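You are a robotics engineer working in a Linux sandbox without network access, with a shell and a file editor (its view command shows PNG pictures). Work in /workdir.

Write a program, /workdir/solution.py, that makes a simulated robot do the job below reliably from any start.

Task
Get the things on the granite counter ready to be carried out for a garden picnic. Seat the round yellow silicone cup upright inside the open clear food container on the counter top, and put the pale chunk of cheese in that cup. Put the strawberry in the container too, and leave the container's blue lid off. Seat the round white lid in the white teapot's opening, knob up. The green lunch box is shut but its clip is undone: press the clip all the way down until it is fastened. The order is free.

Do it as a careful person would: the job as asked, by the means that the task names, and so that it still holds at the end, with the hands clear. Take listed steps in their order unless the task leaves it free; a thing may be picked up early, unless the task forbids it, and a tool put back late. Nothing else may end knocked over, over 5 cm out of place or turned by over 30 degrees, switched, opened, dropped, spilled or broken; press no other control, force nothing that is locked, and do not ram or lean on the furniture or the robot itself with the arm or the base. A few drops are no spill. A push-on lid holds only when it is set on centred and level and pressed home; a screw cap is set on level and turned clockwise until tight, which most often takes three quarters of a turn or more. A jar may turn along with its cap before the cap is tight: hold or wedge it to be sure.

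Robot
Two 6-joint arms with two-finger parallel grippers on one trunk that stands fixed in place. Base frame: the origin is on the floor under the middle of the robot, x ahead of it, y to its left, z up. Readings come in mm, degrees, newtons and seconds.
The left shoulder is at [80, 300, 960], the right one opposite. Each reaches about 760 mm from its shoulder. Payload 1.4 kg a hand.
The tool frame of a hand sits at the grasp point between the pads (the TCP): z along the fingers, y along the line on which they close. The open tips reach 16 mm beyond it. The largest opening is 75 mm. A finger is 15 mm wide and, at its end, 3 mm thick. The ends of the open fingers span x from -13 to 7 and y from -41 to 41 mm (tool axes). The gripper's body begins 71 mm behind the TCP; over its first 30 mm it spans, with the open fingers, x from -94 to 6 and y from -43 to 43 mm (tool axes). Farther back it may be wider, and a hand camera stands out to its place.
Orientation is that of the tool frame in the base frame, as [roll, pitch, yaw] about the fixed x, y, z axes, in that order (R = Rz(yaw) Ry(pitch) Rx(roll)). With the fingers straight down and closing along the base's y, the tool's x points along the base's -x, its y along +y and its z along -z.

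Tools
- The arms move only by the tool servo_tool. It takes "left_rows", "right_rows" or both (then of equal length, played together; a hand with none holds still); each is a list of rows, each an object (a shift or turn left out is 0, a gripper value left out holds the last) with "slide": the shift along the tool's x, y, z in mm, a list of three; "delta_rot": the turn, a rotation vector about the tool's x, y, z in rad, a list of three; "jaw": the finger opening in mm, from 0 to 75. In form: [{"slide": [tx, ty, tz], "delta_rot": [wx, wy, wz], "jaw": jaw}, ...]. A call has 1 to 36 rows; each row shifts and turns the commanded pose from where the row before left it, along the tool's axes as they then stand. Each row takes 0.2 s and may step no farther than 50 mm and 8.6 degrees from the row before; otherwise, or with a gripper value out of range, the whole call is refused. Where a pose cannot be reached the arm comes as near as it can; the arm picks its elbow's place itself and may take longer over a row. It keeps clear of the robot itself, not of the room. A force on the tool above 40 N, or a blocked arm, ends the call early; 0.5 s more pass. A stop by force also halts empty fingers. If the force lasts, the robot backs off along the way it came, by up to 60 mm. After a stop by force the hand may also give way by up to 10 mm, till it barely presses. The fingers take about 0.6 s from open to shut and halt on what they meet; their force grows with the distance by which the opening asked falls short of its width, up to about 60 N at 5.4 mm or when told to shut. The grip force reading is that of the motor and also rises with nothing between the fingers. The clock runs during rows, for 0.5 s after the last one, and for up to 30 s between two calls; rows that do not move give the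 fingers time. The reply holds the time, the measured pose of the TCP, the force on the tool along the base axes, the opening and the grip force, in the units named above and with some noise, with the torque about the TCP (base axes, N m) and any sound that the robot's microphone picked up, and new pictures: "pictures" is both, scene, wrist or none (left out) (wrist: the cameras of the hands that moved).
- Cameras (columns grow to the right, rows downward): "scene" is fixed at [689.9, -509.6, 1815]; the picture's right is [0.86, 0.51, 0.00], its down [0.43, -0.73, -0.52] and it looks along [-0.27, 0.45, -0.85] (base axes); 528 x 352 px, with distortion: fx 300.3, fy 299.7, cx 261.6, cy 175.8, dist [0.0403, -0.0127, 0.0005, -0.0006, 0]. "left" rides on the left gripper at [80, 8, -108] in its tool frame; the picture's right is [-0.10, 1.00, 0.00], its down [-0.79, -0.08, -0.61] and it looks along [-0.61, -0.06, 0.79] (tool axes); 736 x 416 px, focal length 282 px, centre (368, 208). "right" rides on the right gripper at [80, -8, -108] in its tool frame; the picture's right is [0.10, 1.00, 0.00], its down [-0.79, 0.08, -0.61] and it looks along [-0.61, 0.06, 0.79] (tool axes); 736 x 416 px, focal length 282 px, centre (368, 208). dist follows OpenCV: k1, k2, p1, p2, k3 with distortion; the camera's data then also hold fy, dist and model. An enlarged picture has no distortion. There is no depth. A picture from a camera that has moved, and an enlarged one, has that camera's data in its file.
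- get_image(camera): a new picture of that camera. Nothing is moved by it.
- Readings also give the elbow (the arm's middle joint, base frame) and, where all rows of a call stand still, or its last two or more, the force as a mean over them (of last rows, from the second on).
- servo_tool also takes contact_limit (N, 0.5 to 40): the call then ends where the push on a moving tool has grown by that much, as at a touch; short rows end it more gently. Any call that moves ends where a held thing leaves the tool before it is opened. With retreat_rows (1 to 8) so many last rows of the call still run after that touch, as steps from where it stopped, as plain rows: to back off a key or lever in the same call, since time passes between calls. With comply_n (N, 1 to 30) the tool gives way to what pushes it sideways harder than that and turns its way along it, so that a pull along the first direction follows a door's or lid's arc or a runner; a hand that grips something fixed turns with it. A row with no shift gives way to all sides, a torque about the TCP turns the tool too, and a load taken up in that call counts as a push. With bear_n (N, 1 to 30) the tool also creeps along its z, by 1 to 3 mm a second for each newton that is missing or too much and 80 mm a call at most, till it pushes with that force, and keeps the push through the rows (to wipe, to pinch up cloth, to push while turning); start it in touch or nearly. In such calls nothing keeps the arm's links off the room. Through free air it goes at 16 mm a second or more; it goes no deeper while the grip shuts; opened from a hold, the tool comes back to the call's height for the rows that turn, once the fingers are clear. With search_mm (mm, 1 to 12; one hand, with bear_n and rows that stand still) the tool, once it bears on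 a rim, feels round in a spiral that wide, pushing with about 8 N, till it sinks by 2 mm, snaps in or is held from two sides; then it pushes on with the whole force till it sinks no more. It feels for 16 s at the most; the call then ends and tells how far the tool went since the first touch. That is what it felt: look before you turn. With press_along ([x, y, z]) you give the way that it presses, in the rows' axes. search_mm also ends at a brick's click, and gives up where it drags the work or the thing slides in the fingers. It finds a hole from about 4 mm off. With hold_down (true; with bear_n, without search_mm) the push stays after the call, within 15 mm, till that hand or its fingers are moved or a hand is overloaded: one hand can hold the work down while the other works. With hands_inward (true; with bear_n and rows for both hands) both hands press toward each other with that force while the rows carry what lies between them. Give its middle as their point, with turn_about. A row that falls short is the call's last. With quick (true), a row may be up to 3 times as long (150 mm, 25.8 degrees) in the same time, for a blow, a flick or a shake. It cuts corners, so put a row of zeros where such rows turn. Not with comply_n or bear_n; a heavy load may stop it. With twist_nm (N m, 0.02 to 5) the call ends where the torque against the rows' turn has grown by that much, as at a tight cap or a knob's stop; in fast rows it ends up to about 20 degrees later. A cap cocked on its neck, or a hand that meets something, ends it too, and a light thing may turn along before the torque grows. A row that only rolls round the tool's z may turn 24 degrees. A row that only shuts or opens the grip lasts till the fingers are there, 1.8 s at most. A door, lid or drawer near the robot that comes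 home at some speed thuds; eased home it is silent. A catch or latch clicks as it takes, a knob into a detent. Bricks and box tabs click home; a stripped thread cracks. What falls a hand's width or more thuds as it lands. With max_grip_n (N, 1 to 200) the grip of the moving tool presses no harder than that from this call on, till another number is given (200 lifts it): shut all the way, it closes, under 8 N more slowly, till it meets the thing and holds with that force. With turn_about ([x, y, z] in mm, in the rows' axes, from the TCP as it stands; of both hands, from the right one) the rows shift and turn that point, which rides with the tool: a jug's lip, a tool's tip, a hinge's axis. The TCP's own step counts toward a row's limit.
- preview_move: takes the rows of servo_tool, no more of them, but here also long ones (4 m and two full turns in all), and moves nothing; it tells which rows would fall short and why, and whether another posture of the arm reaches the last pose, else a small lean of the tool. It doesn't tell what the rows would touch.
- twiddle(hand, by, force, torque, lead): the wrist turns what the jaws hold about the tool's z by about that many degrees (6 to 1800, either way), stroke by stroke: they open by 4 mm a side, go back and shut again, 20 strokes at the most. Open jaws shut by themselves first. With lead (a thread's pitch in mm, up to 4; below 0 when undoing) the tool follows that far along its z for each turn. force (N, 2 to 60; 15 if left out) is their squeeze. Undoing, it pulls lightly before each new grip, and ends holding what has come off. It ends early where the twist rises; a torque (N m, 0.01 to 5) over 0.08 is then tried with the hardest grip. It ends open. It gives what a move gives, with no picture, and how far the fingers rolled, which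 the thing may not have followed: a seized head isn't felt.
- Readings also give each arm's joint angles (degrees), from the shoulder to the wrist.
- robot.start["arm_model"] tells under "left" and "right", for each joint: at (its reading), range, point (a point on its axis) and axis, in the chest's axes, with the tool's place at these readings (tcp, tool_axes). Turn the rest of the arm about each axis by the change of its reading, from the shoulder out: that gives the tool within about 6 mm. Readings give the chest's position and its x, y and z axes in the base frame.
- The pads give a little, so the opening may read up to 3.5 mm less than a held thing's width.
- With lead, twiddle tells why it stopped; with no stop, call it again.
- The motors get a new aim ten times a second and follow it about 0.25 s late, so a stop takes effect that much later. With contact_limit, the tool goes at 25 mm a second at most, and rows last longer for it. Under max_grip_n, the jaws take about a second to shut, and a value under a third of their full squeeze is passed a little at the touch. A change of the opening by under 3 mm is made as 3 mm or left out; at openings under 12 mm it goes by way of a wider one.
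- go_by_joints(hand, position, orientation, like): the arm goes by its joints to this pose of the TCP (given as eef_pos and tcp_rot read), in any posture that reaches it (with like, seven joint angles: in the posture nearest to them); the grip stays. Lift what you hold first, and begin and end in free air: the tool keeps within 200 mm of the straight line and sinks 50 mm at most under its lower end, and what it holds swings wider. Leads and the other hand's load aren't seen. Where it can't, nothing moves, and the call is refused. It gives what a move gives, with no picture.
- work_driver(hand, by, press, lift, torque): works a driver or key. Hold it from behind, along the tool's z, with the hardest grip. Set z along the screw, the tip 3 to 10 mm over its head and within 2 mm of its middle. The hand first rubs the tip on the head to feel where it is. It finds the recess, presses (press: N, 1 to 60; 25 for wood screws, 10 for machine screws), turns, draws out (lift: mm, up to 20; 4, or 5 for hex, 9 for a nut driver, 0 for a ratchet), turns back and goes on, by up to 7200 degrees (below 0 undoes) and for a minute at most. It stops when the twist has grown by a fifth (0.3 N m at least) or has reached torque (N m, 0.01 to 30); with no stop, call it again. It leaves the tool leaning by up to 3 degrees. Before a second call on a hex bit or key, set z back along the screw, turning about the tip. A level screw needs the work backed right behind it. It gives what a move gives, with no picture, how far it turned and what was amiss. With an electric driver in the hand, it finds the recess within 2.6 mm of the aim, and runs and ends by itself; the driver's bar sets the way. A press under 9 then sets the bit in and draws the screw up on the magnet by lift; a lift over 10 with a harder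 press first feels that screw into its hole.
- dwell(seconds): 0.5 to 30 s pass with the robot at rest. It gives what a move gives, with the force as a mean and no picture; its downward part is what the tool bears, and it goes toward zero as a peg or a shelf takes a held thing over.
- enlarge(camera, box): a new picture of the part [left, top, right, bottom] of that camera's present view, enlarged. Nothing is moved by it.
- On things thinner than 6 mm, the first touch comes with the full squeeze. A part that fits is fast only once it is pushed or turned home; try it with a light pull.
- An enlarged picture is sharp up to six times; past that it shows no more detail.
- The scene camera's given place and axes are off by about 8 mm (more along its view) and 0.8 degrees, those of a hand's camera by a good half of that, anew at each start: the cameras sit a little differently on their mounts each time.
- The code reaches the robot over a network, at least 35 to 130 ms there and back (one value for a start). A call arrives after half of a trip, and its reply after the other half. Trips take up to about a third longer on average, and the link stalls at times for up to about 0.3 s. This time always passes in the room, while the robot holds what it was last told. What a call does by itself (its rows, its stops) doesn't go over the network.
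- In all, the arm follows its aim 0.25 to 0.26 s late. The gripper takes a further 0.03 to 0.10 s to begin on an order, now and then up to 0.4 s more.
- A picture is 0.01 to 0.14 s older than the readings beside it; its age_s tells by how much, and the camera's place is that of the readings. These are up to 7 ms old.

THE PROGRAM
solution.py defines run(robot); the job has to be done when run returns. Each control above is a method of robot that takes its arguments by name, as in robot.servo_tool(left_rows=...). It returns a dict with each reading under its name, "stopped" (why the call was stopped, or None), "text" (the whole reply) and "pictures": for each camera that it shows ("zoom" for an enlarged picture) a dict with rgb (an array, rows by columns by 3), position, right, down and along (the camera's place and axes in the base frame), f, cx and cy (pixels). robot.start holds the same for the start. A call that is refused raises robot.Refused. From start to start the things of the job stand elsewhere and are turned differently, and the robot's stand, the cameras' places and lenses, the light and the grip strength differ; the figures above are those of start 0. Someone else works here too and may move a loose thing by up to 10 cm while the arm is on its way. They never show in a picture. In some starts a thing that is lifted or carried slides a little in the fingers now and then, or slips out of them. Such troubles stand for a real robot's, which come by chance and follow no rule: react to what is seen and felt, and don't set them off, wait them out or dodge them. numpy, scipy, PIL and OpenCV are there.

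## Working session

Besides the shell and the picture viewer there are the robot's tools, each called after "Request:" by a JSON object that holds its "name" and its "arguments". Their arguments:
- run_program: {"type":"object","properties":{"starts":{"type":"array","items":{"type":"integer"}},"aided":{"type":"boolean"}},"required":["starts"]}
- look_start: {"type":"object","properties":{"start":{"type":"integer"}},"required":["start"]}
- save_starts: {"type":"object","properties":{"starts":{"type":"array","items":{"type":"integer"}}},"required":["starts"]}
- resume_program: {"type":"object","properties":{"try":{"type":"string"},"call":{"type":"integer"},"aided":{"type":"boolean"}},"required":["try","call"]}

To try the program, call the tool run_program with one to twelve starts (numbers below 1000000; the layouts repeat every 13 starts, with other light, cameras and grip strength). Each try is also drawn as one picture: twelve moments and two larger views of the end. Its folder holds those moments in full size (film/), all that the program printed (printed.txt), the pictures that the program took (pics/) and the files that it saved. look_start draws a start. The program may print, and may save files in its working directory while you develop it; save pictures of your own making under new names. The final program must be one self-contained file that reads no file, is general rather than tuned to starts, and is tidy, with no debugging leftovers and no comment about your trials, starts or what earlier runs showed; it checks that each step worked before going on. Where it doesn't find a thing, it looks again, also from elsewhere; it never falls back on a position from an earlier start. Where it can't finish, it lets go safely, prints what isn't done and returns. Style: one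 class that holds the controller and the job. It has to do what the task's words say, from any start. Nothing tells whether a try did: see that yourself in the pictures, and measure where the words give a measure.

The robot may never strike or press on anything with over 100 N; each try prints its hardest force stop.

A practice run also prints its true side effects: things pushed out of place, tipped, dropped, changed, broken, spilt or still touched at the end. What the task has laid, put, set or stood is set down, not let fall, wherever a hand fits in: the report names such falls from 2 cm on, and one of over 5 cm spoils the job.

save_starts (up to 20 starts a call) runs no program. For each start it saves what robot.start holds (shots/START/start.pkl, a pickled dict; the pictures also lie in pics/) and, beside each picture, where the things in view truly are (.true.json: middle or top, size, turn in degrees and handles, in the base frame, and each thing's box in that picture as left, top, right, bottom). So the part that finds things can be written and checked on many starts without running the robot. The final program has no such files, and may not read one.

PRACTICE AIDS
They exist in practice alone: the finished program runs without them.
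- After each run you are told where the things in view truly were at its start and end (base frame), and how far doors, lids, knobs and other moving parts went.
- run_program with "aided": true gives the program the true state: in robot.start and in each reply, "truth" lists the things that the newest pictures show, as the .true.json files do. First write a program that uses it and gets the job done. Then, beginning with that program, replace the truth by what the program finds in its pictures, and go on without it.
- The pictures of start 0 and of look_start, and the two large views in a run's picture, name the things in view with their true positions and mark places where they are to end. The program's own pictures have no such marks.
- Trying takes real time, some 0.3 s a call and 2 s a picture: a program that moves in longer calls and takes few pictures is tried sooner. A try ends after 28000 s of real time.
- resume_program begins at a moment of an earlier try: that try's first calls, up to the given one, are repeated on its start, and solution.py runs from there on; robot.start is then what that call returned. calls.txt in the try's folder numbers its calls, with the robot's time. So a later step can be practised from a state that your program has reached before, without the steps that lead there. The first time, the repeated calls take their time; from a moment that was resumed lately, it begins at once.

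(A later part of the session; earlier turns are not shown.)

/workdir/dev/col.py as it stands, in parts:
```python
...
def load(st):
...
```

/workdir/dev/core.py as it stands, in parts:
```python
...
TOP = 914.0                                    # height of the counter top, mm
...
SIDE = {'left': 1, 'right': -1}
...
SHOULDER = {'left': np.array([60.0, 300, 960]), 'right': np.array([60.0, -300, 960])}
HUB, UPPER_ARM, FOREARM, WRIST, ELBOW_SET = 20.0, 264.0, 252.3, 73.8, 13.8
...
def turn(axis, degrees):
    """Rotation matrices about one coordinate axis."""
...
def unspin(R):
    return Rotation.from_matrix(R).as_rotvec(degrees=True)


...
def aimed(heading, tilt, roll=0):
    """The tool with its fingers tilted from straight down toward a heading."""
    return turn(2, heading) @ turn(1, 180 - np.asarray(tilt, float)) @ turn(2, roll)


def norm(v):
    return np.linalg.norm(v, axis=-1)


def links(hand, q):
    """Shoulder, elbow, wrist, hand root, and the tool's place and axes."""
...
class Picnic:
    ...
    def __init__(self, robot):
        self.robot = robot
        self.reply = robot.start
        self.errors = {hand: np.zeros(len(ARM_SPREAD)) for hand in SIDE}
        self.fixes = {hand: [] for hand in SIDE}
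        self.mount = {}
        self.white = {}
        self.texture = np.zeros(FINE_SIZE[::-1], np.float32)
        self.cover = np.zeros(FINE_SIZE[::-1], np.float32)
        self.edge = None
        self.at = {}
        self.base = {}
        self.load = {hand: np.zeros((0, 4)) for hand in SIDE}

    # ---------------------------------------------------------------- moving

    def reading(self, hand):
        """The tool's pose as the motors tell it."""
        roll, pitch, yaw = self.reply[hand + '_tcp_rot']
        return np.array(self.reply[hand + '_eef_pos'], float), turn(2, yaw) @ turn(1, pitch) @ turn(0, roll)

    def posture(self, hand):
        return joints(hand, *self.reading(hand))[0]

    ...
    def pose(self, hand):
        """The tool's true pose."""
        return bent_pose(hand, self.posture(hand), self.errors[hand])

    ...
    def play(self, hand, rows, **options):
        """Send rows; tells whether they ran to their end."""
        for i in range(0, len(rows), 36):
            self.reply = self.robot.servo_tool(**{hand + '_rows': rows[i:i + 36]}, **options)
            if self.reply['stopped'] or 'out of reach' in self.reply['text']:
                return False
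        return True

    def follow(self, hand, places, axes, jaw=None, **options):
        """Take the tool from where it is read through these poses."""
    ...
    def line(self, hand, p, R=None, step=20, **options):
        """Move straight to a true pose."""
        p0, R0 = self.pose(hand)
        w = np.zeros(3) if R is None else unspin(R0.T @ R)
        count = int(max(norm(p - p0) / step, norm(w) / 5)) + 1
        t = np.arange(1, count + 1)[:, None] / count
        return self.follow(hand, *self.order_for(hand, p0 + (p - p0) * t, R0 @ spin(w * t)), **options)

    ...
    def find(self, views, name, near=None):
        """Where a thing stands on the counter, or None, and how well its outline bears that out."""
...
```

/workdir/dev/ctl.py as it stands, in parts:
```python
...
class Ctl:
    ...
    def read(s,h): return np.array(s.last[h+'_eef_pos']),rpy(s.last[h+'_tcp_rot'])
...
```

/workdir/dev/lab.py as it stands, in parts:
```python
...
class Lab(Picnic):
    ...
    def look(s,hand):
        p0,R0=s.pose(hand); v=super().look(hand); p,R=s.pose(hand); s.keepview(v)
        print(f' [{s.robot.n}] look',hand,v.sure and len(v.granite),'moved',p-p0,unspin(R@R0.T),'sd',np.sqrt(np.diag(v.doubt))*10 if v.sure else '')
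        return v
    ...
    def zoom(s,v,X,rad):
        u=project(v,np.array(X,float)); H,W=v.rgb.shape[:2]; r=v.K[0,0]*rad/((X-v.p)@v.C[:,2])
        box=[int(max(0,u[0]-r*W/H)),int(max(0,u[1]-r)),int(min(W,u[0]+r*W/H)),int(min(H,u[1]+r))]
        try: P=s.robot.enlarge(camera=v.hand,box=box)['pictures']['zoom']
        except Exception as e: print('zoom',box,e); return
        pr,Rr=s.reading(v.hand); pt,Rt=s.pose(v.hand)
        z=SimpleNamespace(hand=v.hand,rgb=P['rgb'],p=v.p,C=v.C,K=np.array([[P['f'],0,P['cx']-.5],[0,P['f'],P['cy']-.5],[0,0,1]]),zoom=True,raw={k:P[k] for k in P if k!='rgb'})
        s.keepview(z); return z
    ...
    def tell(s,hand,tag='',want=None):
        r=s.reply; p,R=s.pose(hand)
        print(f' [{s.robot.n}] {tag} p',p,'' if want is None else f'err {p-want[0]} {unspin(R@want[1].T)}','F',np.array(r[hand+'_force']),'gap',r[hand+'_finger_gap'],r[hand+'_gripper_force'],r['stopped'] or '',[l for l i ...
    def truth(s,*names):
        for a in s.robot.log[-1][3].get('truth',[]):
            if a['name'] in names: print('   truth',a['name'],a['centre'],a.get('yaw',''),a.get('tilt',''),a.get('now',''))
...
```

```bash
cd /workdir; cat dev/lab.py; cat solution.py; cat dev/viz.py dev/tile.py dev/off1.py; cat shots/0/pics/000_scene.true.json | head -c 3500
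```

```text
import pickle,time
from core import *
np.set_printoptions(suppress=True,precision=1,linewidth=190)
class Rec:
    def __init__(s,robot): s.robot=robot; s.start=robot.start; s.Refused=robot.Refused; s.n=0; s.log=[]
    def __getattr__(s,name):
        def f(**kw):
            s.n+=1; r=getattr(s.robot,name)(**kw); s.log.append((s.n,name,kw,{k:v for k,v in r.items() if k!='pictures'})); return r
        return f
class Lab(Picnic):
    def __init__(s,robot,state=None):
        super().__init__(Rec(robot)); s.views=[]
        if state:
            d=pickle.load(open(state,"rb")); s.robot.n=d.pop('n'); s.__dict__.update(d)
    def mark(s,name):
        d={k:v for k,v in s.__dict__.items() if k not in('robot','views','reply')}; d['n']=s.robot.n
        pickle.dump(d,open(name+'.pkl','wb')); print('mark',name,'call',s.robot.n)
    def look(s,hand):
        p0,R0=s.pose(hand); v=super().look(hand); p,R=s.pose(hand); s.keepview(v)
        print(f' [{s.robot.n}] look',hand,v.sure and len(v.granite),'moved',p-p0,unspin(R@R0.T),'sd',np.sqrt(np.diag(v.doubt))*10 if v.sure else '')
        return v
    def keepview(s,v):
        d=dict(v.__dict__); [d.pop(k,None) for k in('cues','shows','grey','plain')]
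        d.update(n=s.robot.n,poses={h:s.pose(h) for h in SIDE},gaps={h:s.gap(h) for h in SIDE},at={k:a.copy() for k,a in s.at.items()},white=s.white.get(v.hand))
        s.views.append(d)
    def zoom(s,v,X,rad):
        u=project(v,np.array(X,float)); H,W=v.rgb.shape[:2]; r=v.K[0,0]*rad/((X-v.p)@v.C[:,2])
        box=[int(max(0,u[0]-r*W/H)),int(max(0,u[1]-r)),int(min(W,u[0]+r*W/H)),int(min(H,u[1]+r))]
        try: P=s.robot.enlarge(camera=v.hand,box=box)['pictures']['zoom']
        except Exception as e: print('zoom',box,e); return
        pr,Rr=s.reading(v.hand); pt,Rt=s.pose(v.hand)
        z=SimpleNamespace(hand=v.hand,rgb=P['rgb'],p=v.p,C=v.C,K=np.array([[P['f'],0,P['cx']-.5],[0,P['f'],P['cy']-.5],[0,0,1]]),zoom=True,raw={k:P[k] for k in P if k!='rgb'})
        s.keepview(z); return z
    def go(s,hand,p,R,**kw):
        q,m=joints(hand,*s.order_for(hand,np.array(p,float),R))
        if m<0 or abs(q[3])>87 or abs(q[5])>115: print('UNREACHABLE',p,q,m); return False
        return s.swing(hand,q,**kw)
    def tell(s,hand,tag='',want=None):
        r=s.reply; p,R=s.pose(hand)
        print(f' [{s.robot.n}] {tag} p',p,'' if want is None else f'err {p-want[0]} {unspin(R@want[1].T)}','F',np.array(r[hand+'_force']),'gap',r[hand+'_finger_gap'],r[hand+'_gripper_force'],r['stopped'] or '',[l for l in r['text'].split('\n') if any(w in l for w in('ound','click','thud','reach'))] or '')
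    def truth(s,*names):
        for a in s.robot.log[-1][3].get('truth',[]):
            if a['name'] in names: print('   truth',a['name'],a['centre'],a.get('yaw',''),a.get('tilt',''),a.get('now',''))
    def done(s): pickle.dump((s.views,s.robot.log),open('log.pkl','wb'))
def gaze(cam,target,roll=0,hand='left'):
    d=np.array(target,float)-cam; az=np.degrees(np.arctan2(d[1],d[0])); t=np.degrees(np.arctan2(norm(d[:2]),-d[2]))
    R=aimed(az,t)@turn(2,roll)@turn(1,38-12); return np.array(cam)-R@[80,8*SIDE[hand],-108],R
import sys
sys.path.insert(0,'/workdir/dev')
from lab import *
def run(robot):
    c=Lab(robot,'/workdir/runs/012_start0/touch.pkl')
    try:
        b=c.at['box']; piv=np.array([b[0]-71.6,b[1],TOP+54]); h='left'
        vr=c.look('right')
        p0,R=c.pose(h); d=np.array([np.sin(.25),0,-np.cos(.25)])
        for v in (20,30,40,50,70):
            c.line(h,p0-d*30,R); c.line(h,p0-d*30,R); c.tell(h,'up',(p0,R))
            n=int(np.ceil(55/v)); s=c.pose(h)[1].T@d*v
            c.play(h,[{'slide':s.tolist()}]*n+[{}],quick=v>50); c.tell(h,f'v{v}',(p0,R)); c.zoom(vr,piv,50); c.truth('lunch box clip','lunch box')
            if not c.reply['stopped']: c.play(h,[{'slide':(-s/2).tolist()}]*n*2)
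            if 'click' in c.robot.log[-3][3]['text']: print(c.robot.log[-3][3]['text'][-300:]); break
        c.line(h,p0+[-30,0,70],R); v=c.look(h);c.zoom(v,piv,60); c.truth('lunch box clip','lunch box')
        c.swing(h,c.mirrored(h,PARK))
    finally: c.done()
from off1 import *
def draw(v,X,im,col=(255,0,255),s=1):
    if ((X-v.p)@v.C[:,2]).min()<10: return
    u=cv2.convexHull(project(v,X).astype(np.float32))[:,0]
    cv2.polylines(im,[(((u+.5)*s-.5)*16).astype(np.int32)],True,col,1,cv2.LINE_AA,4)
def crop(v,X,im,size=360,pad=1.4):
    u=project(v,X); c=(u.min(0)+u.max(0))/2; r=min(np.ptp(u,axis=0).max()/2*pad,330); s=size/2/r
    out=cv2.warpAffine(im,np.array([[s,0,size/2-s*c[0]],[0,s,size/2-s*c[1]]]),(size,size),flags=cv2.INTER_CUBIC)
    return out,lambda P:(project(v,P)-c)*s+size/2
def sheet(ims,cols=4,name='t.png'):
    ims=list(ims)
    while len(ims)%cols: ims.append(ims[0]*0)
    cv2.imwrite('/workdir/dev/'+name,np.vstack([np.hstack(ims[i:i+cols]) for i in range(0,len(ims),cols)])[...,::-1])
def grey(a): return np.dstack([np.clip(a*200+30,0,255).astype(np.uint8)]*3)
def over(v,X,im=None,size=360,pad=1.4,col=(255,0,255)):
    out,f=crop(v,X,v.rgb if im is None else im,size,pad)
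    cv2.polylines(out,[(cv2.convexHull(f(X).astype(np.float32))*16).astype(np.int32)],True,col,1,cv2.LINE_AA,4); return out
import sys,cv2,numpy as np,os
def tile(files,out,cols=2,w=736):
    ims=[]
    for f in files:
        im=cv2.imread(f); im=cv2.resize(im,(w,int(w*416/736))) if abs(im.shape[1]/im.shape[0]-736/416)<0.05 else cv2.copyMakeBorder(x:=cv2.resize(im,(min(w,int(im.shape[1]*int(w*416/736)/im.shape[0])),int(w*416/736))),0,0,0,w-x.shape[1],0)
        cv2.putText(im,os.path.basename(f)[:-4],(4,16),0,0.5,(0,0,255),2); ims.append(im)
    while len(ims)%cols: ims.append(np.zeros_like(ims[0]))
    cv2.imwrite(out,np.vstack([np.hstack(ims[i:i+cols]) for i in range(0,len(ims),cols)]))
if __name__=='__main__':
    tile(sys.argv[3:],'/workdir/dev/t.png',int(sys.argv[1]),int(sys.argv[2]))
import sys,glob,pickle,time,json
from core import *
np.set_printoptions(suppress=True,precision=1,linewidth=190)
NAME={'box':'lunch box','cup':'muffin cup','berry':'strawberry','cheese':'parmesan chunk','teapot':'teapot','lid':'teapot lid','container':'food container'}
def truth(st): return {a['name']:a for a in json.load(open(f'../shots/{st%13}/pics/000_scene.true.json'))['things']}
EDGE={0:360,1:410,2:410,3:310,4:410,5:410,6:360,7:360,8:360,9:410,10:360,11:360,12:510}
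def build(st):
    log=pickle.load(open(glob.glob(f'../runs/00[56]_start{st}/log.pkl')[0],'rb'))
    c=Picnic(SimpleNamespace(start=log[0])); V=[]
    for h in SIDE:
        L=[r for r in log[1:] if h in r.get('pictures',{})]
        c.reply=L[0]; c.calibrate(h,[(r['pictures'][h],r[h+'_finger_gap']) for r in L[:2]])
        for r in (L[1:] if len(L)==6 else L[2:7]): c.reply=r; V.append(c.view_of(h,r['pictures'][h]))
    V=c.map_counter(V); c.robot=None
    return c,V
if __name__=='__main__':
  for st in map(int,sys.argv[1:]):
    t=time.time(); c,V=build(st); t1=time.time(); T=truth(st); s=''
    pickle.dump((c,V),open(f'/tmp/sv{st}.pkl','wb'))
    A=[];B=[]
    for n in THINGS:
        at,sup=c.find(V,n)
        if at is None: s+=f' {n} NONE'; continue
        if n=='teapot': at[2]=c.teapot_yaw(V,at)
        c.at[n]=at; tr=T[NAME[n]]; d=at[:2]-tr['centre'][:2]
        if n=='teapot': d-=3.7*turn(2,tr['yaw'])[:2,0]
        if n=='box': d[0]-=3.6
        A.append(d@[1,1j]+np.array(tr['centre'][:2])@[1,1j]);B.append(np.array(tr['centre'][:2])@[1,1j])
        per=360 if n=='teapot' else 180
        s+=f' {n[:4]} {d[0]:.0f},{d[1]:.0f}'+(f',{(at[2]-tr["yaw"]+per/2)%per-per/2:.0f}°' if n in('box','cheese','teapot','container') else '')+f'({sup:.2f})'
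    A,B=np.array(A),np.array(B); k=np.linalg.lstsq(np.c_[B-B.mean(),np.ones(len(B))],A,rcond=None)[0]
    print(st,len(V),f'edge{c.edge-EDGE[st%13]:.0f} sc{100*abs(k[0])-100:.2f}',s,f't {t1-t:.0f}+{time.time()-t1:.0f}',flush=True)
{"time_s": 0.0, "things": [{"name": "muffin cup", "centre": [577.0, 217.0, 930.0], "size": [68.0, 68.0, 31.0], "yaw": -76.0, "tilt": 0, "foot_top_z": [914.0, 945.0], "box": [322, 136, 341, 153]}, {"name": "food container", "centre": [566.0, 98.0, 943.0], "size": [128.0, 102.0, 57.0], "yaw": -165.0, "tilt": 0, "foot_top_z": [914.0, 971.0], "box": [297, 147, 336, 182]}, {"name": "parmesan chunk", "centre": [406.0, 77.0, 927.0], "size": [38.0, 32.0, 26.0], "yaw": -130.0, "tilt": 0, "foot_top_z": [914.0, 940.0], "box": [266, 148, 279, 160]}, {"name": "strawberry", "centre": [430.0, 295.0, 928.0], "size": [29.0, 29.0, 33.0], "yaw": 155.0, "tilt": 23, "foot_top_z": [906.0, 951.0], "box": [301, 114, 308, 122]}, {"name": "teapot lid", "centre": [408.0, -32.0, 934.0], "size": [86.0, 86.0, 40.0], "yaw": -101.0, "tilt": 0, "foot_top_z": [914.0, 954.0], "handles": [[408.0, -32.0, 950.0]], "box": [246, 166, 270, 187]}, {"name": "teapot", "centre": [615.0, -295.0, 973.0], "size": [253.0, 140.0, 119.0], "yaw": 179.0, "tilt": 0, "foot_top_z": [914.0, 1033.0], "handles": [[494.0, -292.0, 982.0]], "box": [236, 241, 319, 295]}, {"name": "lunch box clip", "centre": [489.0, 383.0, 976.0], "handles": [[481.0, 383.0, 983.0]], "moves": "turns", "axis": [0.0, 1.0, 0.0], "pivot": [508.0, 383.0, 968.0], "now": 90.0, "shut_open": [0.0, 90.0], "box": [324, 94, 336, 106]}, {"name": "dishwasher start button", "centre": [376.0, -325.0, 835.0], "handles": [[373.0, -325.0, 835.0]], "moves": "slides", "axis": [1.0, 0.0, 0.0], "now": -0.0, "shut_open": [0.0, 3.0]}, {"name": "lunch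 box", "centre": [576.0, 383.0, 936.0], "size": [210.0, 145.0, 44.0], "yaw": -90.0, "tilt": 0, "foot_top_z": [914.0, 958.0], "box": [322, 122, 346, 139]}, {"name": "lunch box lid", "centre": [577.0, 385.0, 982.0], "handles": [[503.0, 445.0, 966.0]], "moves": "turns", "axis": [0.0, 1.0, 0.0], "pivot": [651.0, 383.0, 958.0], "now": -0.0, "shut_open": [0.0, 105.0], "box": [324, 85, 360, 132]}, {"name": "narrow cabinet drawer", "centre": [581.0, 387.0, 775.0], "handles": [[359.0, 387.0, 792.0]], "moves": "slides", "axis": [-1.0, 0.0, 0.0], "now": 0.0, "shut_open": [0.0, 400.0]}, {"name": "dishwasher door", "centre": [405.0, -122.0, 489.0], "handles": [[327.0, -122.0, 786.0]], "moves": "turns", "axis": [0.0, -1.0, 0.0], "pivot": [415.0, -122.0, 135.0], "now": 0.0, "shut_open": [0.0, 88.0]}]}
```

View /workdir/start0/pics/000_scene.png

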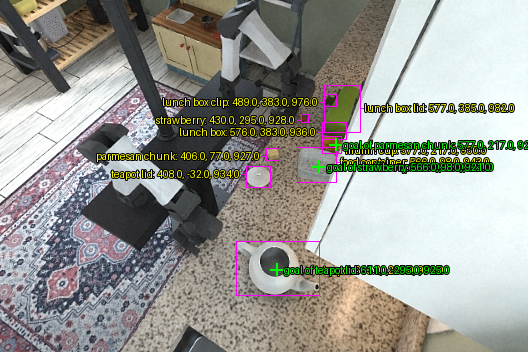

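```bash
cd /workdir; cat runs/013_start0/printed.txt | cut -c1-260; ls runs/013_start0/pics | tail -20; python3 -c "
import pickle,sys
sys.path.insert(0,'dev')
V,L=pickle.load(open('runs/013_start0/log.pkl','rb'))
for n,name,kw,r in L:
    t=r['text']
    ex=[l for l in t.split('\n') if not any(l.startswith(w) for w in ('t:','left_','right_','chest'))]
    print(n,name,r['t'] if 't' in r else '',ex)
" | cut -c1-400"
```

```text
bash: unexpected EOF while looking for matching `"'
```

```bash
cd /workdir; cat runs/013_start0/printed.txt | cut -c1-260; ls runs/013_start0/pics | tail -20; cat > /tmp/a.py <<'E'
import pickle,sys
sys.path.insert(0,'dev')
V,L=pickle.load(open('runs/013_start0/log.pkl','rb'))
for n,name,kw,r in L:
    t=r['text']
    ex=[l for l in t.split('\n') if not any(l.startswith(w) for w in ('t:','left_','right_','chest'))]
    print(n,name,r['t'] if 't' in r else '',ex)
print(L[3][3].keys())
print(L[3][3]['text'])
E
python3 /tmp/a.py | cut -c1-300
```

```text
 [47] look right 277 moved [-0.1  0.2 -0.1] [0. 0. 0.] sd [3.1 2.4 3.8 0.3 0.2 0.3]
 [49] up p [487.1 384.4 989.3] err [-7.   0.4 26.1] [0.1 0.9 0.2] F [-2.6 -2.6 -3.5] gap 0.0 46.2  
 [50] v20 p [503.5 385.8 962. ] err [ 9.4  1.8 -1.1] [ 0.6 -2.1  0.4] F [-0.3  1.5  9.8] gap 0.0 45.8  
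   truth lunch box clip [508.0, 384.0, 950.0]   6.3
   truth lunch box [586.0, 384.0, 936.0] -90.0 0 
 [54] up p [486.7 384.5 993.6] err [-7.4  0.6 30.4] [ 0.3 -0.1  0. ] F [ 3.  -0.3 -0.2] gap 0.0 45.8  
 [55] v30 p [506.9 386.7 962.1] err [12.8  2.8 -1. ] [ 0.9 -3.4 -0.1] F [0.6 1.7 7.7] gap 0.0 46.3  
   truth lunch box clip [512.0, 385.0, 950.0]   6.5
   truth lunch box [590.0, 384.0, 936.0] -91.0 0 
 [59] up p [485.8 384.1 992.2] err [-8.3  0.2 29. ] [ 0.1  0.2 -0. ] F [ 0.2 -0.4 -1.6] gap 0.0 45.8  
 [60] v40 p [519.6 386.2 960.5] err [25.5  2.2 -2.7] [ 1.3 -6.3 -0.1] F [-1.4  0.7 10.2] gap 0.0 45.8  
   truth lunch box clip [532.0, 386.0, 950.0]   3.7
   truth lunch box [609.0, 385.0, 936.0] -91.0 0 
 [64] up p [486.7 383.9 993.4] err [-7.4 -0.  30.3] [ 0.1 -0.1  0. ] F [-0.7 -0.2 -0.4] gap 0.0 45.8  
 [65] v50 p [509.2 387.2 932.7] err [ 15.1   3.2 -30.4] [ 0.3 -1.8  0.1] F [-0.1  0.   0.9] gap 0.0 45.4 stopped in row 3 (left hand): the force on the tool passed its limit at 92 N (the readings are from after the stop); the commanded pose is now the measured
   truth lunch box clip [526.0, 384.0, 949.0]   0.0
   truth lunch box [602.0, 385.0, 936.0] -90.0 0 
 [68] up p [487.1 383.7 994.5] err [-7.  -0.3 31.4] [-0.1  0.4 -0.1] F [-1.7 -2.2 -2.9] gap 0.0 46.5  
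 [69] v70 p [508.  385.9 936.4] err [ 13.9   1.9 -26.8] [ 0.1 -0.8 -0.1] F [1.  1.6 2. ] gap 0.0 46.7  
   truth lunch box clip [526.0, 384.0, 949.0]   0.0
   truth lunch box [602.0, 385.0, 936.0] -90.0 0 
 [73] look left 144 moved [ 0.9 -2.1 -0.5] [-0.1  0.  -0.3] sd [2.3 2.4 3.2 0.4 0.4 0.3]
   truth lunch box clip [526.0, 384.0, 949.0]   0.0
   truth lunch box [602.0, 385.0, 936.0] -90.0 0 
059_zoom.json
059_zoom.png
060_right.json
060_right.png
065_zoom.json
065_zoom.png
071_zoom.json
071_zoom.png
077_zoom.json
077_zoom.png
083_zoom.json
083_zoom.png
087_zoom.json
087_zoom.png
091_left.json
091_left.png
092_zoom.json
092_zoom.png
47 get_image  ['taken']
48 servo_tool 76.2 ["left joints allow a turn about the tool's z of: [10.0, -230.0]"]
49 servo_tool 77.0 ["left joints allow a turn about the tool's z of: [0.0, -230.0]"]
50 servo_tool 78.4 ["left joints allow a turn about the tool's z of: [10.0, -230.0]"]
51 enlarge  ['8.27 times; it has an f, cx and cy of its own']
52 servo_tool 80.4 ["left joints allow a turn about the tool's z of: [0.0, -230.0]"]
53 servo_tool 81.3 ["left joints allow a turn about the tool's z of: [0.0, -230.0]"]
54 servo_tool 82.2 ["left joints allow a turn about the tool's z of: [0.0, -230.0]"]
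55 servo_tool 83.5 ["left joints allow a turn about the tool's z of: [0.0, -230.0]"]
56 enlarge  ['8.27 times; it has an f, cx and cy of its own']
57 servo_tool 85.0 ["left joints allow a turn about the tool's z of: [0.0, -230.0]"]
58 servo_tool 85.9 ["left joints allow a turn about the tool's z of: [0.0, -230.0]"]
59 servo_tool 86.7 ["left joints allow a turn about the tool's z of: [0.0, -230.0]"]
60 servo_tool 88.0 ["left joints allow a turn about the tool's z of: [10.0, -230.0]"]
61 enlarge  ['8.27 times; it has an f, cx and cy of its own']
62 servo_tool 89.5 ["left joints allow a turn about the tool's z of: [0.0, -230.0]", 'heard: click']
63 servo_tool 90.3 ["left joints allow a turn about the tool's z of: [0.0, -230.0]"]
64 servo_tool 91.2 ["left joints allow a turn about the tool's z of: [0.0, -230.0]"]
65 servo_tool 92.5 ["left joints allow a turn about the tool's z of: [0.0, -230.0]", 'stops so far: 1, the hardest at 92 N', 'stopped in row 3 (left hand): the force on the tool passed its limit at 92 N (the readings are from after the stop); the commanded pose is now the measured one']
66 enlarge  ['8.27 times; it has an f, cx and cy of its own']
67 servo_tool 94.0 ["left joints allow a turn about the tool's z of: [0.0, -230.0]", 'stops so far: 1, the hardest at 92 N']
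68 servo_tool 94.9 ["left joints allow a turn about the tool's z of: [0.0, -230.0]", 'stops so far: 1, the hardest at 92 N']
69 servo_tool 96.0 ["left joints allow a turn about the tool's z of: [10.0, -230.0]", 'stops so far: 1, the hardest at 92 N']
70 enlarge  ['8.27 times; it has an f, cx and cy of its own']
71 servo_tool 97.1 ["left joints allow a turn about the tool's z of: [0.0, -230.0]", 'stops so far: 1, the hardest at 92 N']
72 servo_tool 98.5 ["left joints allow a turn about the tool's z of: [0.0, -230.0]", 'stops so far: 1, the hardest at 92 N']
73 get_image  ['taken']
74 enlarge  ['2.11 times; it has an f, cx and cy of its own']
75 servo_tool 103.1 ["left joints allow a turn about the tool's z of: [120.0, -120.0]", 'stops so far: 1, the hardest at 92 N']
dict_keys(['stopped', 'text', 't', 'left_eef_pos', 'left_tcp_rot', 'left_force', 'left_moment', 'left_finger_gap', 'left_gripper_force', 'left_joint angles', 'left_elbow', 'right_eef_pos', 'right_tcp_rot', 'right_force', 'right_moment', 'right_finger_gap', 'right_gripper_force', 'right_joint angles'
t: 78.4
left_eef_pos: [505.5, 379.8, 961.0]
left_tcp_rot: [159.6, 12.7, 79.6]
left_force: [-0.3, 1.5, 9.8]
left_moment: [-0.01, 0.14, -0.06]
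left_finger_gap: 0.0
left_gripper_force: 45.8
left_joint angles: [-12.0, 23.3, 0.0, 82.3, 59.4, 71.1, -107.5]
left_elbow: [181.9, 326.0, 1202.0]
right_eef_pos: [425.5, 2.2, 1139.9]
right_tcp_rot: [-150.0, 33.3, -67.1]
right_force: [-2.0, -1.3, -3.3]
right_moment: [-0.08, -0.02, -0.05]
right_finger_gap: 12.1
right_gripper_force: 0.0
right_joint angles: [37.1, 23.6, 0.0, 46.6, 70.1, 70.2, -59.5]
right_elbow: [160.2, -224.0, 1201.9]
left joints allow a turn about the tool's z of: [10.0, -230.0]
chest position: [-0.1, -0.0, 959.9]
chest axes: [[1.0, 0.0, 0.0002], [0.0, 1.0, 0.0001], [-0.0002, -0.0001, 1.0]]
```

```bash
cd /workdir
cat > solution.py <<'E'
import sys
sys.path.insert(0,'/workdir/dev')
from lab import *
K=np.array([80,80,80,10,10,10.])
def run(robot):
    c=Lab(robot,'/workdir/runs/012_start0/touch.pkl')
    try:
        b=c.at['box']; piv=np.array([b[0]-71.6,b[1],TOP+54]); h='left'
        vr=c.look('right')
        p0,R0=c.pose(h); q0=c.posture(h); tip=np.array([3,0,15.5])
        c.tell(h,'start',(p0,R0)); c.truth('lunch box clip','lunch box'); print('tip',p0+R0@tip-piv)
        P,Rr=links(h,q0+np.vstack([np.zeros(6),np.eye(6)*.1]))[4:]; T=P+Rr@tip
        J=(T[1:]-T[0])/np.radians(.1)/1000
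        last=q0; allrows=[]
        def to(q):
            nonlocal last
            P,Rr=links(h,np.linspace(last,q,4))[4:]; last=q
            rows=[{'slide':(Rr[i].T@(P[i+1]-P[i])).tolist(),'delta_rot':np.radians(unspin(Rr[i].T@Rr[i+1])).tolist()} for i in range(3)]
            return c.play(h,rows+[{},{}])
        done=[]
        for D in (5,10,14,18,22,26,30):
            F=np.array([.25*(D+5.5),0,-D]); q=q0+np.degrees(J@F/K)
            ok=to(q); done.append(q); c.tell(h,f'D{D} cmd {links(h,q)[4]-links(h,q0)[4]}',(p0,R0)); txt=c.reply['text']
            c.zoom(vr,piv,50); c.truth('lunch box clip','lunch box')
            if 'click' in txt or not ok or norm(c.pose(h)[0]-p0)>30: break
        if ok:
            for q in done[-2::-1]+[q0]: to(q)
        c.tell(h,'rel',(p0,R0)); print([l[0] for l in c.robot.log if 'click' in l[3]['text']])
        c.line(h,p0+[-30,0,70],R0); v=c.look(h);c.zoom(v,piv,60); c.truth('lunch box clip','lunch box')
    finally: c.done()
E
```

```text
(no output)
```

Request:
{"name": "resume_program", "arguments": {"try": "012_start0", "call": 46, "aided": true}}

```text
start 0: the program ran to its end; ended at 101 s after 25 calls; force stops 0; side effects: none; picture: runs/014_start0/film.png
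truly, at the start (base frame, mm): muffin cup middle [577.0, 217.0, 930.0], turned -76.0 degrees; food container middle [566.0, 98.0, 943.0], turned -165.0 degrees; parmesan chunk middle [406.0, 77.0, 927.0], turned -130.0 degrees; strawberry middle [430.0, 295.0, 928.0], turned 155.0 degrees; teapot lid middle [408.0, -32.0, 934.0], turned -101.0 degrees; teapot middle [615.0, -295.0, 973.0], turned 179.0 degrees; lunch box clip middle [489.0, 383.0, 976.0], turned to 90.0 degrees (shut 0.0, open 90.0); dishwasher start button middle [376.0, -325.0, 835.0], slid to -0.0 (shut 0.0, open 3.0); lunch box middle [576.0, 383.0, 936.0], turned -90.0 degrees; lunch box lid middle [577.0, 385.0, 982.0], turned to -0.0 degrees (shut 0.0, open 105.0); narrow cabinet drawer middle [581.0, 387.0, 775.0], slid to 0.0 (shut 0.0, open 400.0); dishwasher door middle [405.0, -122.0, 489.0], turned to 0.0 degrees (shut 0.0, open 88.0)
truly, at the end (base frame, mm): muffin cup middle [577.0, 217.0, 930.0], turned -76.0 degrees; food container middle [566.0, 98.0, 943.0], turned -165.0 degrees; parmesan chunk middle [406.0, 77.0, 927.0], turned -130.0 degrees; strawberry middle [430.0, 295.0, 928.0], turned 155.0 degrees; teapot lid middle [408.0, -32.0, 934.0], turned -101.0 degrees; teapot middle [615.0, -295.0, 973.0], turned 179.0 degrees; lunch box clip middle [499.0, 383.0, 950.0], turned to 7.3 degrees (shut 0.0, open 90.0); lunch box lid middle [578.0, 385.0, 982.0], turned to -0.0 degrees (shut 0.0, open 105.0); lunch box middle [577.0, 383.0, 936.0], turned -90.0 degrees; lid middle [720.0, 73.0, 919.0], turned -90.0 degrees; cutting board middle [898.0, 410.0, 986.0], turned -90.0 degrees
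truly, parts that move: lunch box clip turns from 0 (shut) to 90 (open) degrees: 90 at the start, 5.6 to 90 on the way, 7.3 at the end; dishwasher start button slides from 0 (shut) to 3 (open) mm: -0 at the start, -0 to -0 on the way, -0 at the end; lunch box lid turns from 0 (shut) to 105 (open) degrees: -0 at the start, -0 to -0 on the way, -0 at the end; narrow cabinet drawer slides from 0 (shut) to 400 (open) mm: 0 at the start, 0 to 0 on the way, 0 at the end; dishwasher door turns from 0 (shut) to 88 (open) degrees: 0 at the start, 0 to 0 on the way, 0 at the end
 [47] look right 287 moved [-0.3  0.2 -0.1] [0. 0. 0.] sd [3.  2.4 3.7 0.3 0.2 0.3]
 [47] start p [494.2 383.8 963.2] err [0. 0. 0.] [0. 0. 0.] F [-4.4 -0.1  0.2] gap 0.0 45.6  
   truth lunch box clip [498.0, 383.0, 950.0]   7.3
   truth lunch box [576.0, 383.0, 936.0] -90.0 0 
tip [-15.9  -0.5 -19.9]
 [48] D5 cmd [  4.1  -0.4 -13. ] p [494.6 383.8 962.1] err [ 0.4 -0.  -1.1] [0.  0.1 0.2] F [-6.1 -0.6  4.6] gap 0.0 46.0  
   truth lunch box clip [498.0, 383.0, 950.0]   6.6
   truth lunch box [576.0, 383.0, 936.0] -90.0 0 
 [50] D10 cmd [ -1.7  -1.4 -29.6] p [494.9 383.7 961. ] err [ 0.7 -0.1 -2.3] [0.1 0.2 0.2] F [-1.8  0.6 13.2] gap 0.0 46.4  
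   truth lunch box clip [499.0, 383.0, 950.0]   5.9
   truth lunch box [577.0, 383.0, 936.0] -90.0 0 
 [52] D14 cmd [ -6.8  -2.3 -42.6] p [494.9 383.7 960.4] err [ 0.7 -0.1 -2.9] [0.2 0.2 0.1] F [-6.4 -0.1 13.5] gap 0.0 45.7  
   truth lunch box clip [499.0, 383.0, 950.0]   5.6
   truth lunch box [577.0, 383.0, 936.0] -90.0 0 
 [54] D18 cmd [-12.4  -3.3 -55.3] p [490.  383.5 956.5] err [-4.2 -0.3 -6.7] [0.3 1.4 0.4] F [-5.6  0.  18.7] gap 0.0 45.7  
   truth lunch box clip [492.0, 383.0, 947.0]   6.3
   truth lunch box [572.0, 383.0, 947.0] -90.0 10 
 [56] D22 cmd [-18.3  -4.3 -67.7] p [489.9 383.7 955.1] err [-4.3 -0.1 -8.2] [0.3 1.8 0.4] F [-6.  -0.8 22.4] gap 0.0 45.9  
   truth lunch box clip [492.0, 383.0, 947.0]   6.2
   truth lunch box [572.0, 383.0, 947.0] -90.0 10 
 [58] D26 cmd [-24.6  -5.5 -79.8] p [488.9 383.6 950.5] err [ -5.3  -0.2 -12.7] [0.2 2.3 0.4] F [-7.9 -0.1 24.6] gap 0.0 46.6  
   truth lunch box clip [492.0, 383.0, 947.0]   6.2
   truth lunch box [572.0, 383.0, 948.0] -90.0 10 
 [60] D30 cmd [-31.3  -6.6 -91.6] p [488.1 383.4 948.7] err [ -6.1  -0.4 -14.5] [0.1 2.6 0.6] F [-8.6 -2.1 26.4] gap 0.0 46.4  
   truth lunch box clip [492.0, 383.0, 947.0]   6.2
   truth lunch box [572.0, 383.0, 948.0] -90.0 10 
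 [68] rel p [495.6 385.  963.3] err [1.4 1.2 0. ] [ 0.5 -0.1  0.7] F [5.9 1.3 5.5] gap 0.0 45.8  
[]
 [70] look left 137 moved [ 0.9 -2.1 -0.4] [-0.1  0.  -0.3] sd [2.4 2.6 3.2 0.4 0.4 0.3]
   truth lunch box clip [499.0, 383.0, 950.0]   7.3
   truth lunch box [577.0, 383.0, 936.0] -90.0 0
```

```bash
cd /workdir
cat > solution.py <<'E'
import sys
sys.path.insert(0,'/workdir/dev')
from lab import *
def run(robot):
    c=Lab(robot,'/workdir/runs/012_start0/touch.pkl')
    try:
        b=c.at['box']; piv=np.array([b[0]-71.6,b[1],TOP+54]); h='left'
        vr=c.look('right')
        p0,R0=c.pose(h); q0=c.posture(h); tip=np.array([3,0,15.5])
        P,Rr=links(h,q0+np.vstack([np.zeros(6),np.eye(6)*.1]))[4:]; T=P+Rr@tip
        J=(T[1:]-T[0])/.1
        a=np.radians(10); d=np.array([np.sin(a),0,-np.cos(a)])
        dq=np.r_[np.linalg.solve(J[:3].T,d),0,0,0]; print(dq*50)
        last=0
        def to(ss):
            nonlocal last
            P,Rr=links(h,q0+np.outer([last]+list(ss),dq))[4:]; last=ss[-1]
            rows=[{'slide':(Rr[i].T@(P[i+1]-P[i])).tolist(),'delta_rot':np.radians(unspin(Rr[i].T@Rr[i+1])).tolist()} for i in range(len(ss))]
            return c.play(h,rows,quick=True)
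        for v in (30,36,43,50,60,72):
            to(list(np.linspace(last,-60,5)[1:])); c.tell(h,'up',(p0,R0))
            ss=np.arange(28,-60,-v)[::-1]
            ok=to(list(ss)); c.tell(h,f'v{v} {ss}',(p0,R0)); c.zoom(vr,piv,50); c.truth('lunch box clip','lunch box')
            if any('click' in l[3]['text'] for l in c.robot.log) or not ok: break
        if ok: to(list(np.linspace(last,-60,5)[1:]))
        print([l[0] for l in c.robot.log if 'click' in l[3]['text']])
        c.line(h,p0+[-30,0,70],R0); v=c.look(h);c.zoom(v,piv,60); c.truth('lunch box clip','lunch box')
    finally: c.done()
E
```

```text
(no output)
```

Request:
{"name": "resume_program", "arguments": {"try": "012_start0", "call": 46, "aided": true}}

```text
start 0: the program ran to its end; ended at 86 s after 13 calls; force stops 1, the hardest at 40 N; side effects: none; picture: runs/015_start0/film.png
truly, at the start (base frame, mm): muffin cup middle [577.0, 217.0, 930.0], turned -76.0 degrees; food container middle [566.0, 98.0, 943.0], turned -165.0 degrees; parmesan chunk middle [406.0, 77.0, 927.0], turned -130.0 degrees; strawberry middle [430.0, 295.0, 928.0], turned 155.0 degrees; teapot lid middle [408.0, -32.0, 934.0], turned -101.0 degrees; teapot middle [615.0, -295.0, 973.0], turned 179.0 degrees; lunch box clip middle [489.0, 383.0, 976.0], turned to 90.0 degrees (shut 0.0, open 90.0); dishwasher start button middle [376.0, -325.0, 835.0], slid to -0.0 (shut 0.0, open 3.0); lunch box middle [576.0, 383.0, 936.0], turned -90.0 degrees; lunch box lid middle [577.0, 385.0, 982.0], turned to -0.0 degrees (shut 0.0, open 105.0); narrow cabinet drawer middle [581.0, 387.0, 775.0], slid to 0.0 (shut 0.0, open 400.0); dishwasher door middle [405.0, -122.0, 489.0], turned to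 0.0 degrees (shut 0.0, open 88.0)
truly, at the end (base frame, mm): muffin cup middle [577.0, 217.0, 930.0], turned -76.0 degrees; food container middle [566.0, 98.0, 943.0], turned -165.0 degrees; parmesan chunk middle [406.0, 77.0, 927.0], turned -130.0 degrees; strawberry middle [430.0, 295.0, 928.0], turned 155.0 degrees; teapot lid middle [408.0, -32.0, 934.0], turned -101.0 degrees; teapot middle [615.0, -295.0, 973.0], turned 179.0 degrees; lunch box clip middle [504.0, 384.0, 950.0], turned to 7.2 degrees (shut 0.0, open 90.0); lunch box lid middle [584.0, 385.0, 982.0], turned to -0.0 degrees (shut 0.0, open 105.0); lunch box middle [583.0, 383.0, 936.0], turned -90.0 degrees; lid middle [720.0, 73.0, 919.0], turned -90.0 degrees; cutting board middle [898.0, 410.0, 986.0], turned -90.0 degrees
truly, parts that move: lunch box clip turns from 0 (shut) to 90 (open) degrees: 90 at the start, 3.9 to 90 on the way, 7.2 at the end; dishwasher start button slides from 0 (shut) to 3 (open) mm: -0 at the start, -0 to -0 on the way, -0 at the end; lunch box lid turns from 0 (shut) to 105 (open) degrees: -0 at the start, -0 to -0 on the way, -0 at the end; narrow cabinet drawer slides from 0 (shut) to 400 (open) mm: 0 at the start, 0 to 0 on the way, 0 at the end; dishwasher door turns from 0 (shut) to 88 (open) degrees: 0 at the start, 0 to 0 on the way, 0 at the end
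 [47] look right 287 moved [-0.3  0.2 -0.1] [0. 0. 0.] sd [3.  2.4 3.7 0.3 0.2 0.3]
[-0.2  8.4 -2.4  0.   0.   0. ]
 [48] up p [ 478.5  381.5 1008.5] err [-15.7  -2.3  45.2] [ 1.4 -4.8  0.8] F [4.1 1.7 1.4] gap 0.0 46.3  
 [49] v30 [-32  -2  28] p [491.2 384.4 961.3] err [-3.   0.6 -1.9] [-0.2  2.6  0.8] F [-9.9 -2.  11. ] gap 0.0 45.8  
   truth lunch box clip [502.0, 384.0, 950.0]   3.9
   truth lunch box [580.0, 383.0, 936.0] -90.0 0 
 [51] up p [ 476.3  380.4 1006.8] err [-17.9  -3.4  43.6] [ 1.4 -4.4  0.8] F [6.9 2.5 3. ] gap 0.0 46.0  
 [52] v36 [-44  -8  28] p [489.  384.3 932.8] err [ -5.2   0.6 -30.4] [-0.7  5.6  0.7] F [-7.4 -1.9  1. ] gap 0.0 46.5  
   truth lunch box clip [504.0, 384.0, 950.0]   7.1
   truth lunch box [583.0, 383.0, 936.0] -90.0 0 
 [54] up p [ 477.8  382.2 1007.5] err [-16.4  -1.6  44.2] [ 1.7 -4.8  0.9] F [5.6 1.6 2.6] gap 0.0 45.7  
 [55] v43 [-58 -15  28] p [489.1 384.1 933.3] err [ -5.1   0.3 -29.9] [-0.7  5.2  0.8] F [4.2 0.8 1.8] gap 0.0 45.8 stopped in row 3 (left hand): the force on the tool passed its limit at 40 N (the readings are from after the stop); the commanded pose is now the measured one 
   truth lunch box clip [504.0, 384.0, 950.0]   7.2
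   truth lunch box [583.0, 383.0, 936.0] -90.0 0 
[]
 [58] look left 158 moved [ 0.6 -1.5 -0.1] [-0.1 -0.1 -0.3] sd [2.4 2.4 2.9 0.4 0.4 0.3]
   truth lunch box clip [504.0, 384.0, 950.0]   7.2
   truth lunch box [583.0, 383.0, 936.0] -90.0 0
```

```bash
cd /workdir; ls runs/015_start0/pics | grep png | tail -8; python3 dev/tile.py 2 640 $(ls runs/015_start0/pics/*.png | tail -6)
```

```text
060_zoom.png
061_right.png
064_zoom.png
068_zoom.png
071_zoom.png
074_left.png
075_zoom.png
```

View /workdir/dev/t.png

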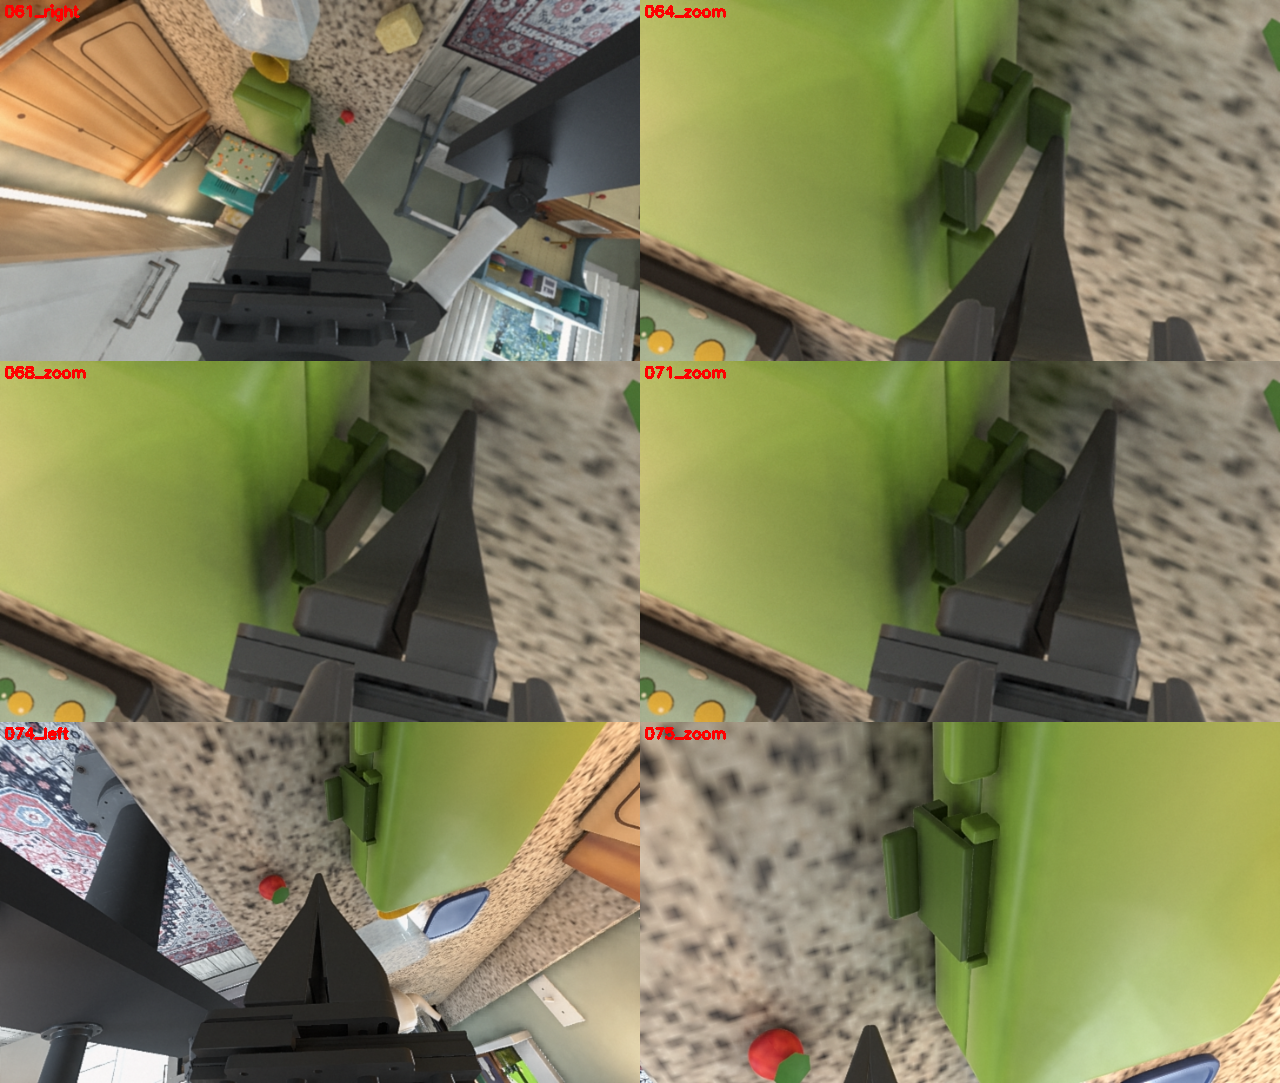

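```bash
cd /workdir; python3 - <<'E'
import re
s=open('dev/core.py').read()
s=s.replace("""        self.load = {hand: np.zeros((0, 4)) for hand in SIDE}
""","""        self.load = {hand: np.zeros((0, 4)) for hand in SIDE}
        self.clicks = 0
""")
s=s.replace("""            self.reply = self.robot.servo_tool(**{hand + '_rows': rows[i:i + 36]}, **options)
""","""            self.reply = self.robot.servo_tool(**{hand + '_rows': rows[i:i + 36]}, **options)
            self.clicks += any(line.startswith('heard') and 'click' in line for line in self.reply['text'].splitlines())
""")
open('dev/core.py','w').write(s)
E
cat > solution.py <<'E'
import sys
sys.path.insert(0,'/workdir/dev')
from lab import *
def run(robot):
    c=Lab(robot,'/workdir/runs/012_start0/touch.pkl'); c.clicks=0
    try:
        h='left'; tip=np.array([3,0,15.5]); R=aimed(0,16,90)@turn(1,-14.5)
        def pivot(): b=c.at['box']; return np.array([b[0],b[1],TOP+54])+turn(2,b[2])@[0,71.6,0]
        def arc(a,z): return pivot()+turn(1,-a)@[-23,0,z]-R@tip
        def nod(mm,**kw):
            q0=c.posture(h); r=norm((c.reading(h)[0]-SHOULDER[h])[:2])-HUB
            P,Rr=links(h,q0+np.outer(np.degrees(np.array(mm)/r),[0,1,0,0,0,0]))[4:]
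            return c.follow(h,P,Rr,**kw)
        nod([-20,-40,-60])
        for v in (26,32,38,44,52,62,75):
            c.line(h,arc(83,11)+[-5,0,60],R); vw=c.look(h)
            at,sup=c.find([vw],'box',c.at['box']); print('box',at,sup); c.at['box']=at
            c.line(h,arc(83,11)+[-5,0,25],R); c.line(h,arc(83,11)+[-2,0,8],R); c.line(h,arc(83,10.5),R); c.tell(h,'corner',(arc(83,10.5),R))
            p0=c.pose(h)[0]
            nod([-22,-44,-66]); ok=nod(np.arange(66+26,0,-v)[::-1],quick=True); c.tell(h,f'v{v} clicks {c.clicks}',(p0,R))
            c.look('right'); c.truth('lunch box clip','lunch box')
            nod([-25,-50,-75] if ok else [-25,-50])
            print('clicks',c.clicks)
            if not ok and int(c.reply['text'].split('hardest at ')[1].split()[0])>75: break
    finally: c.done()
E
```

```text
(no output)
```

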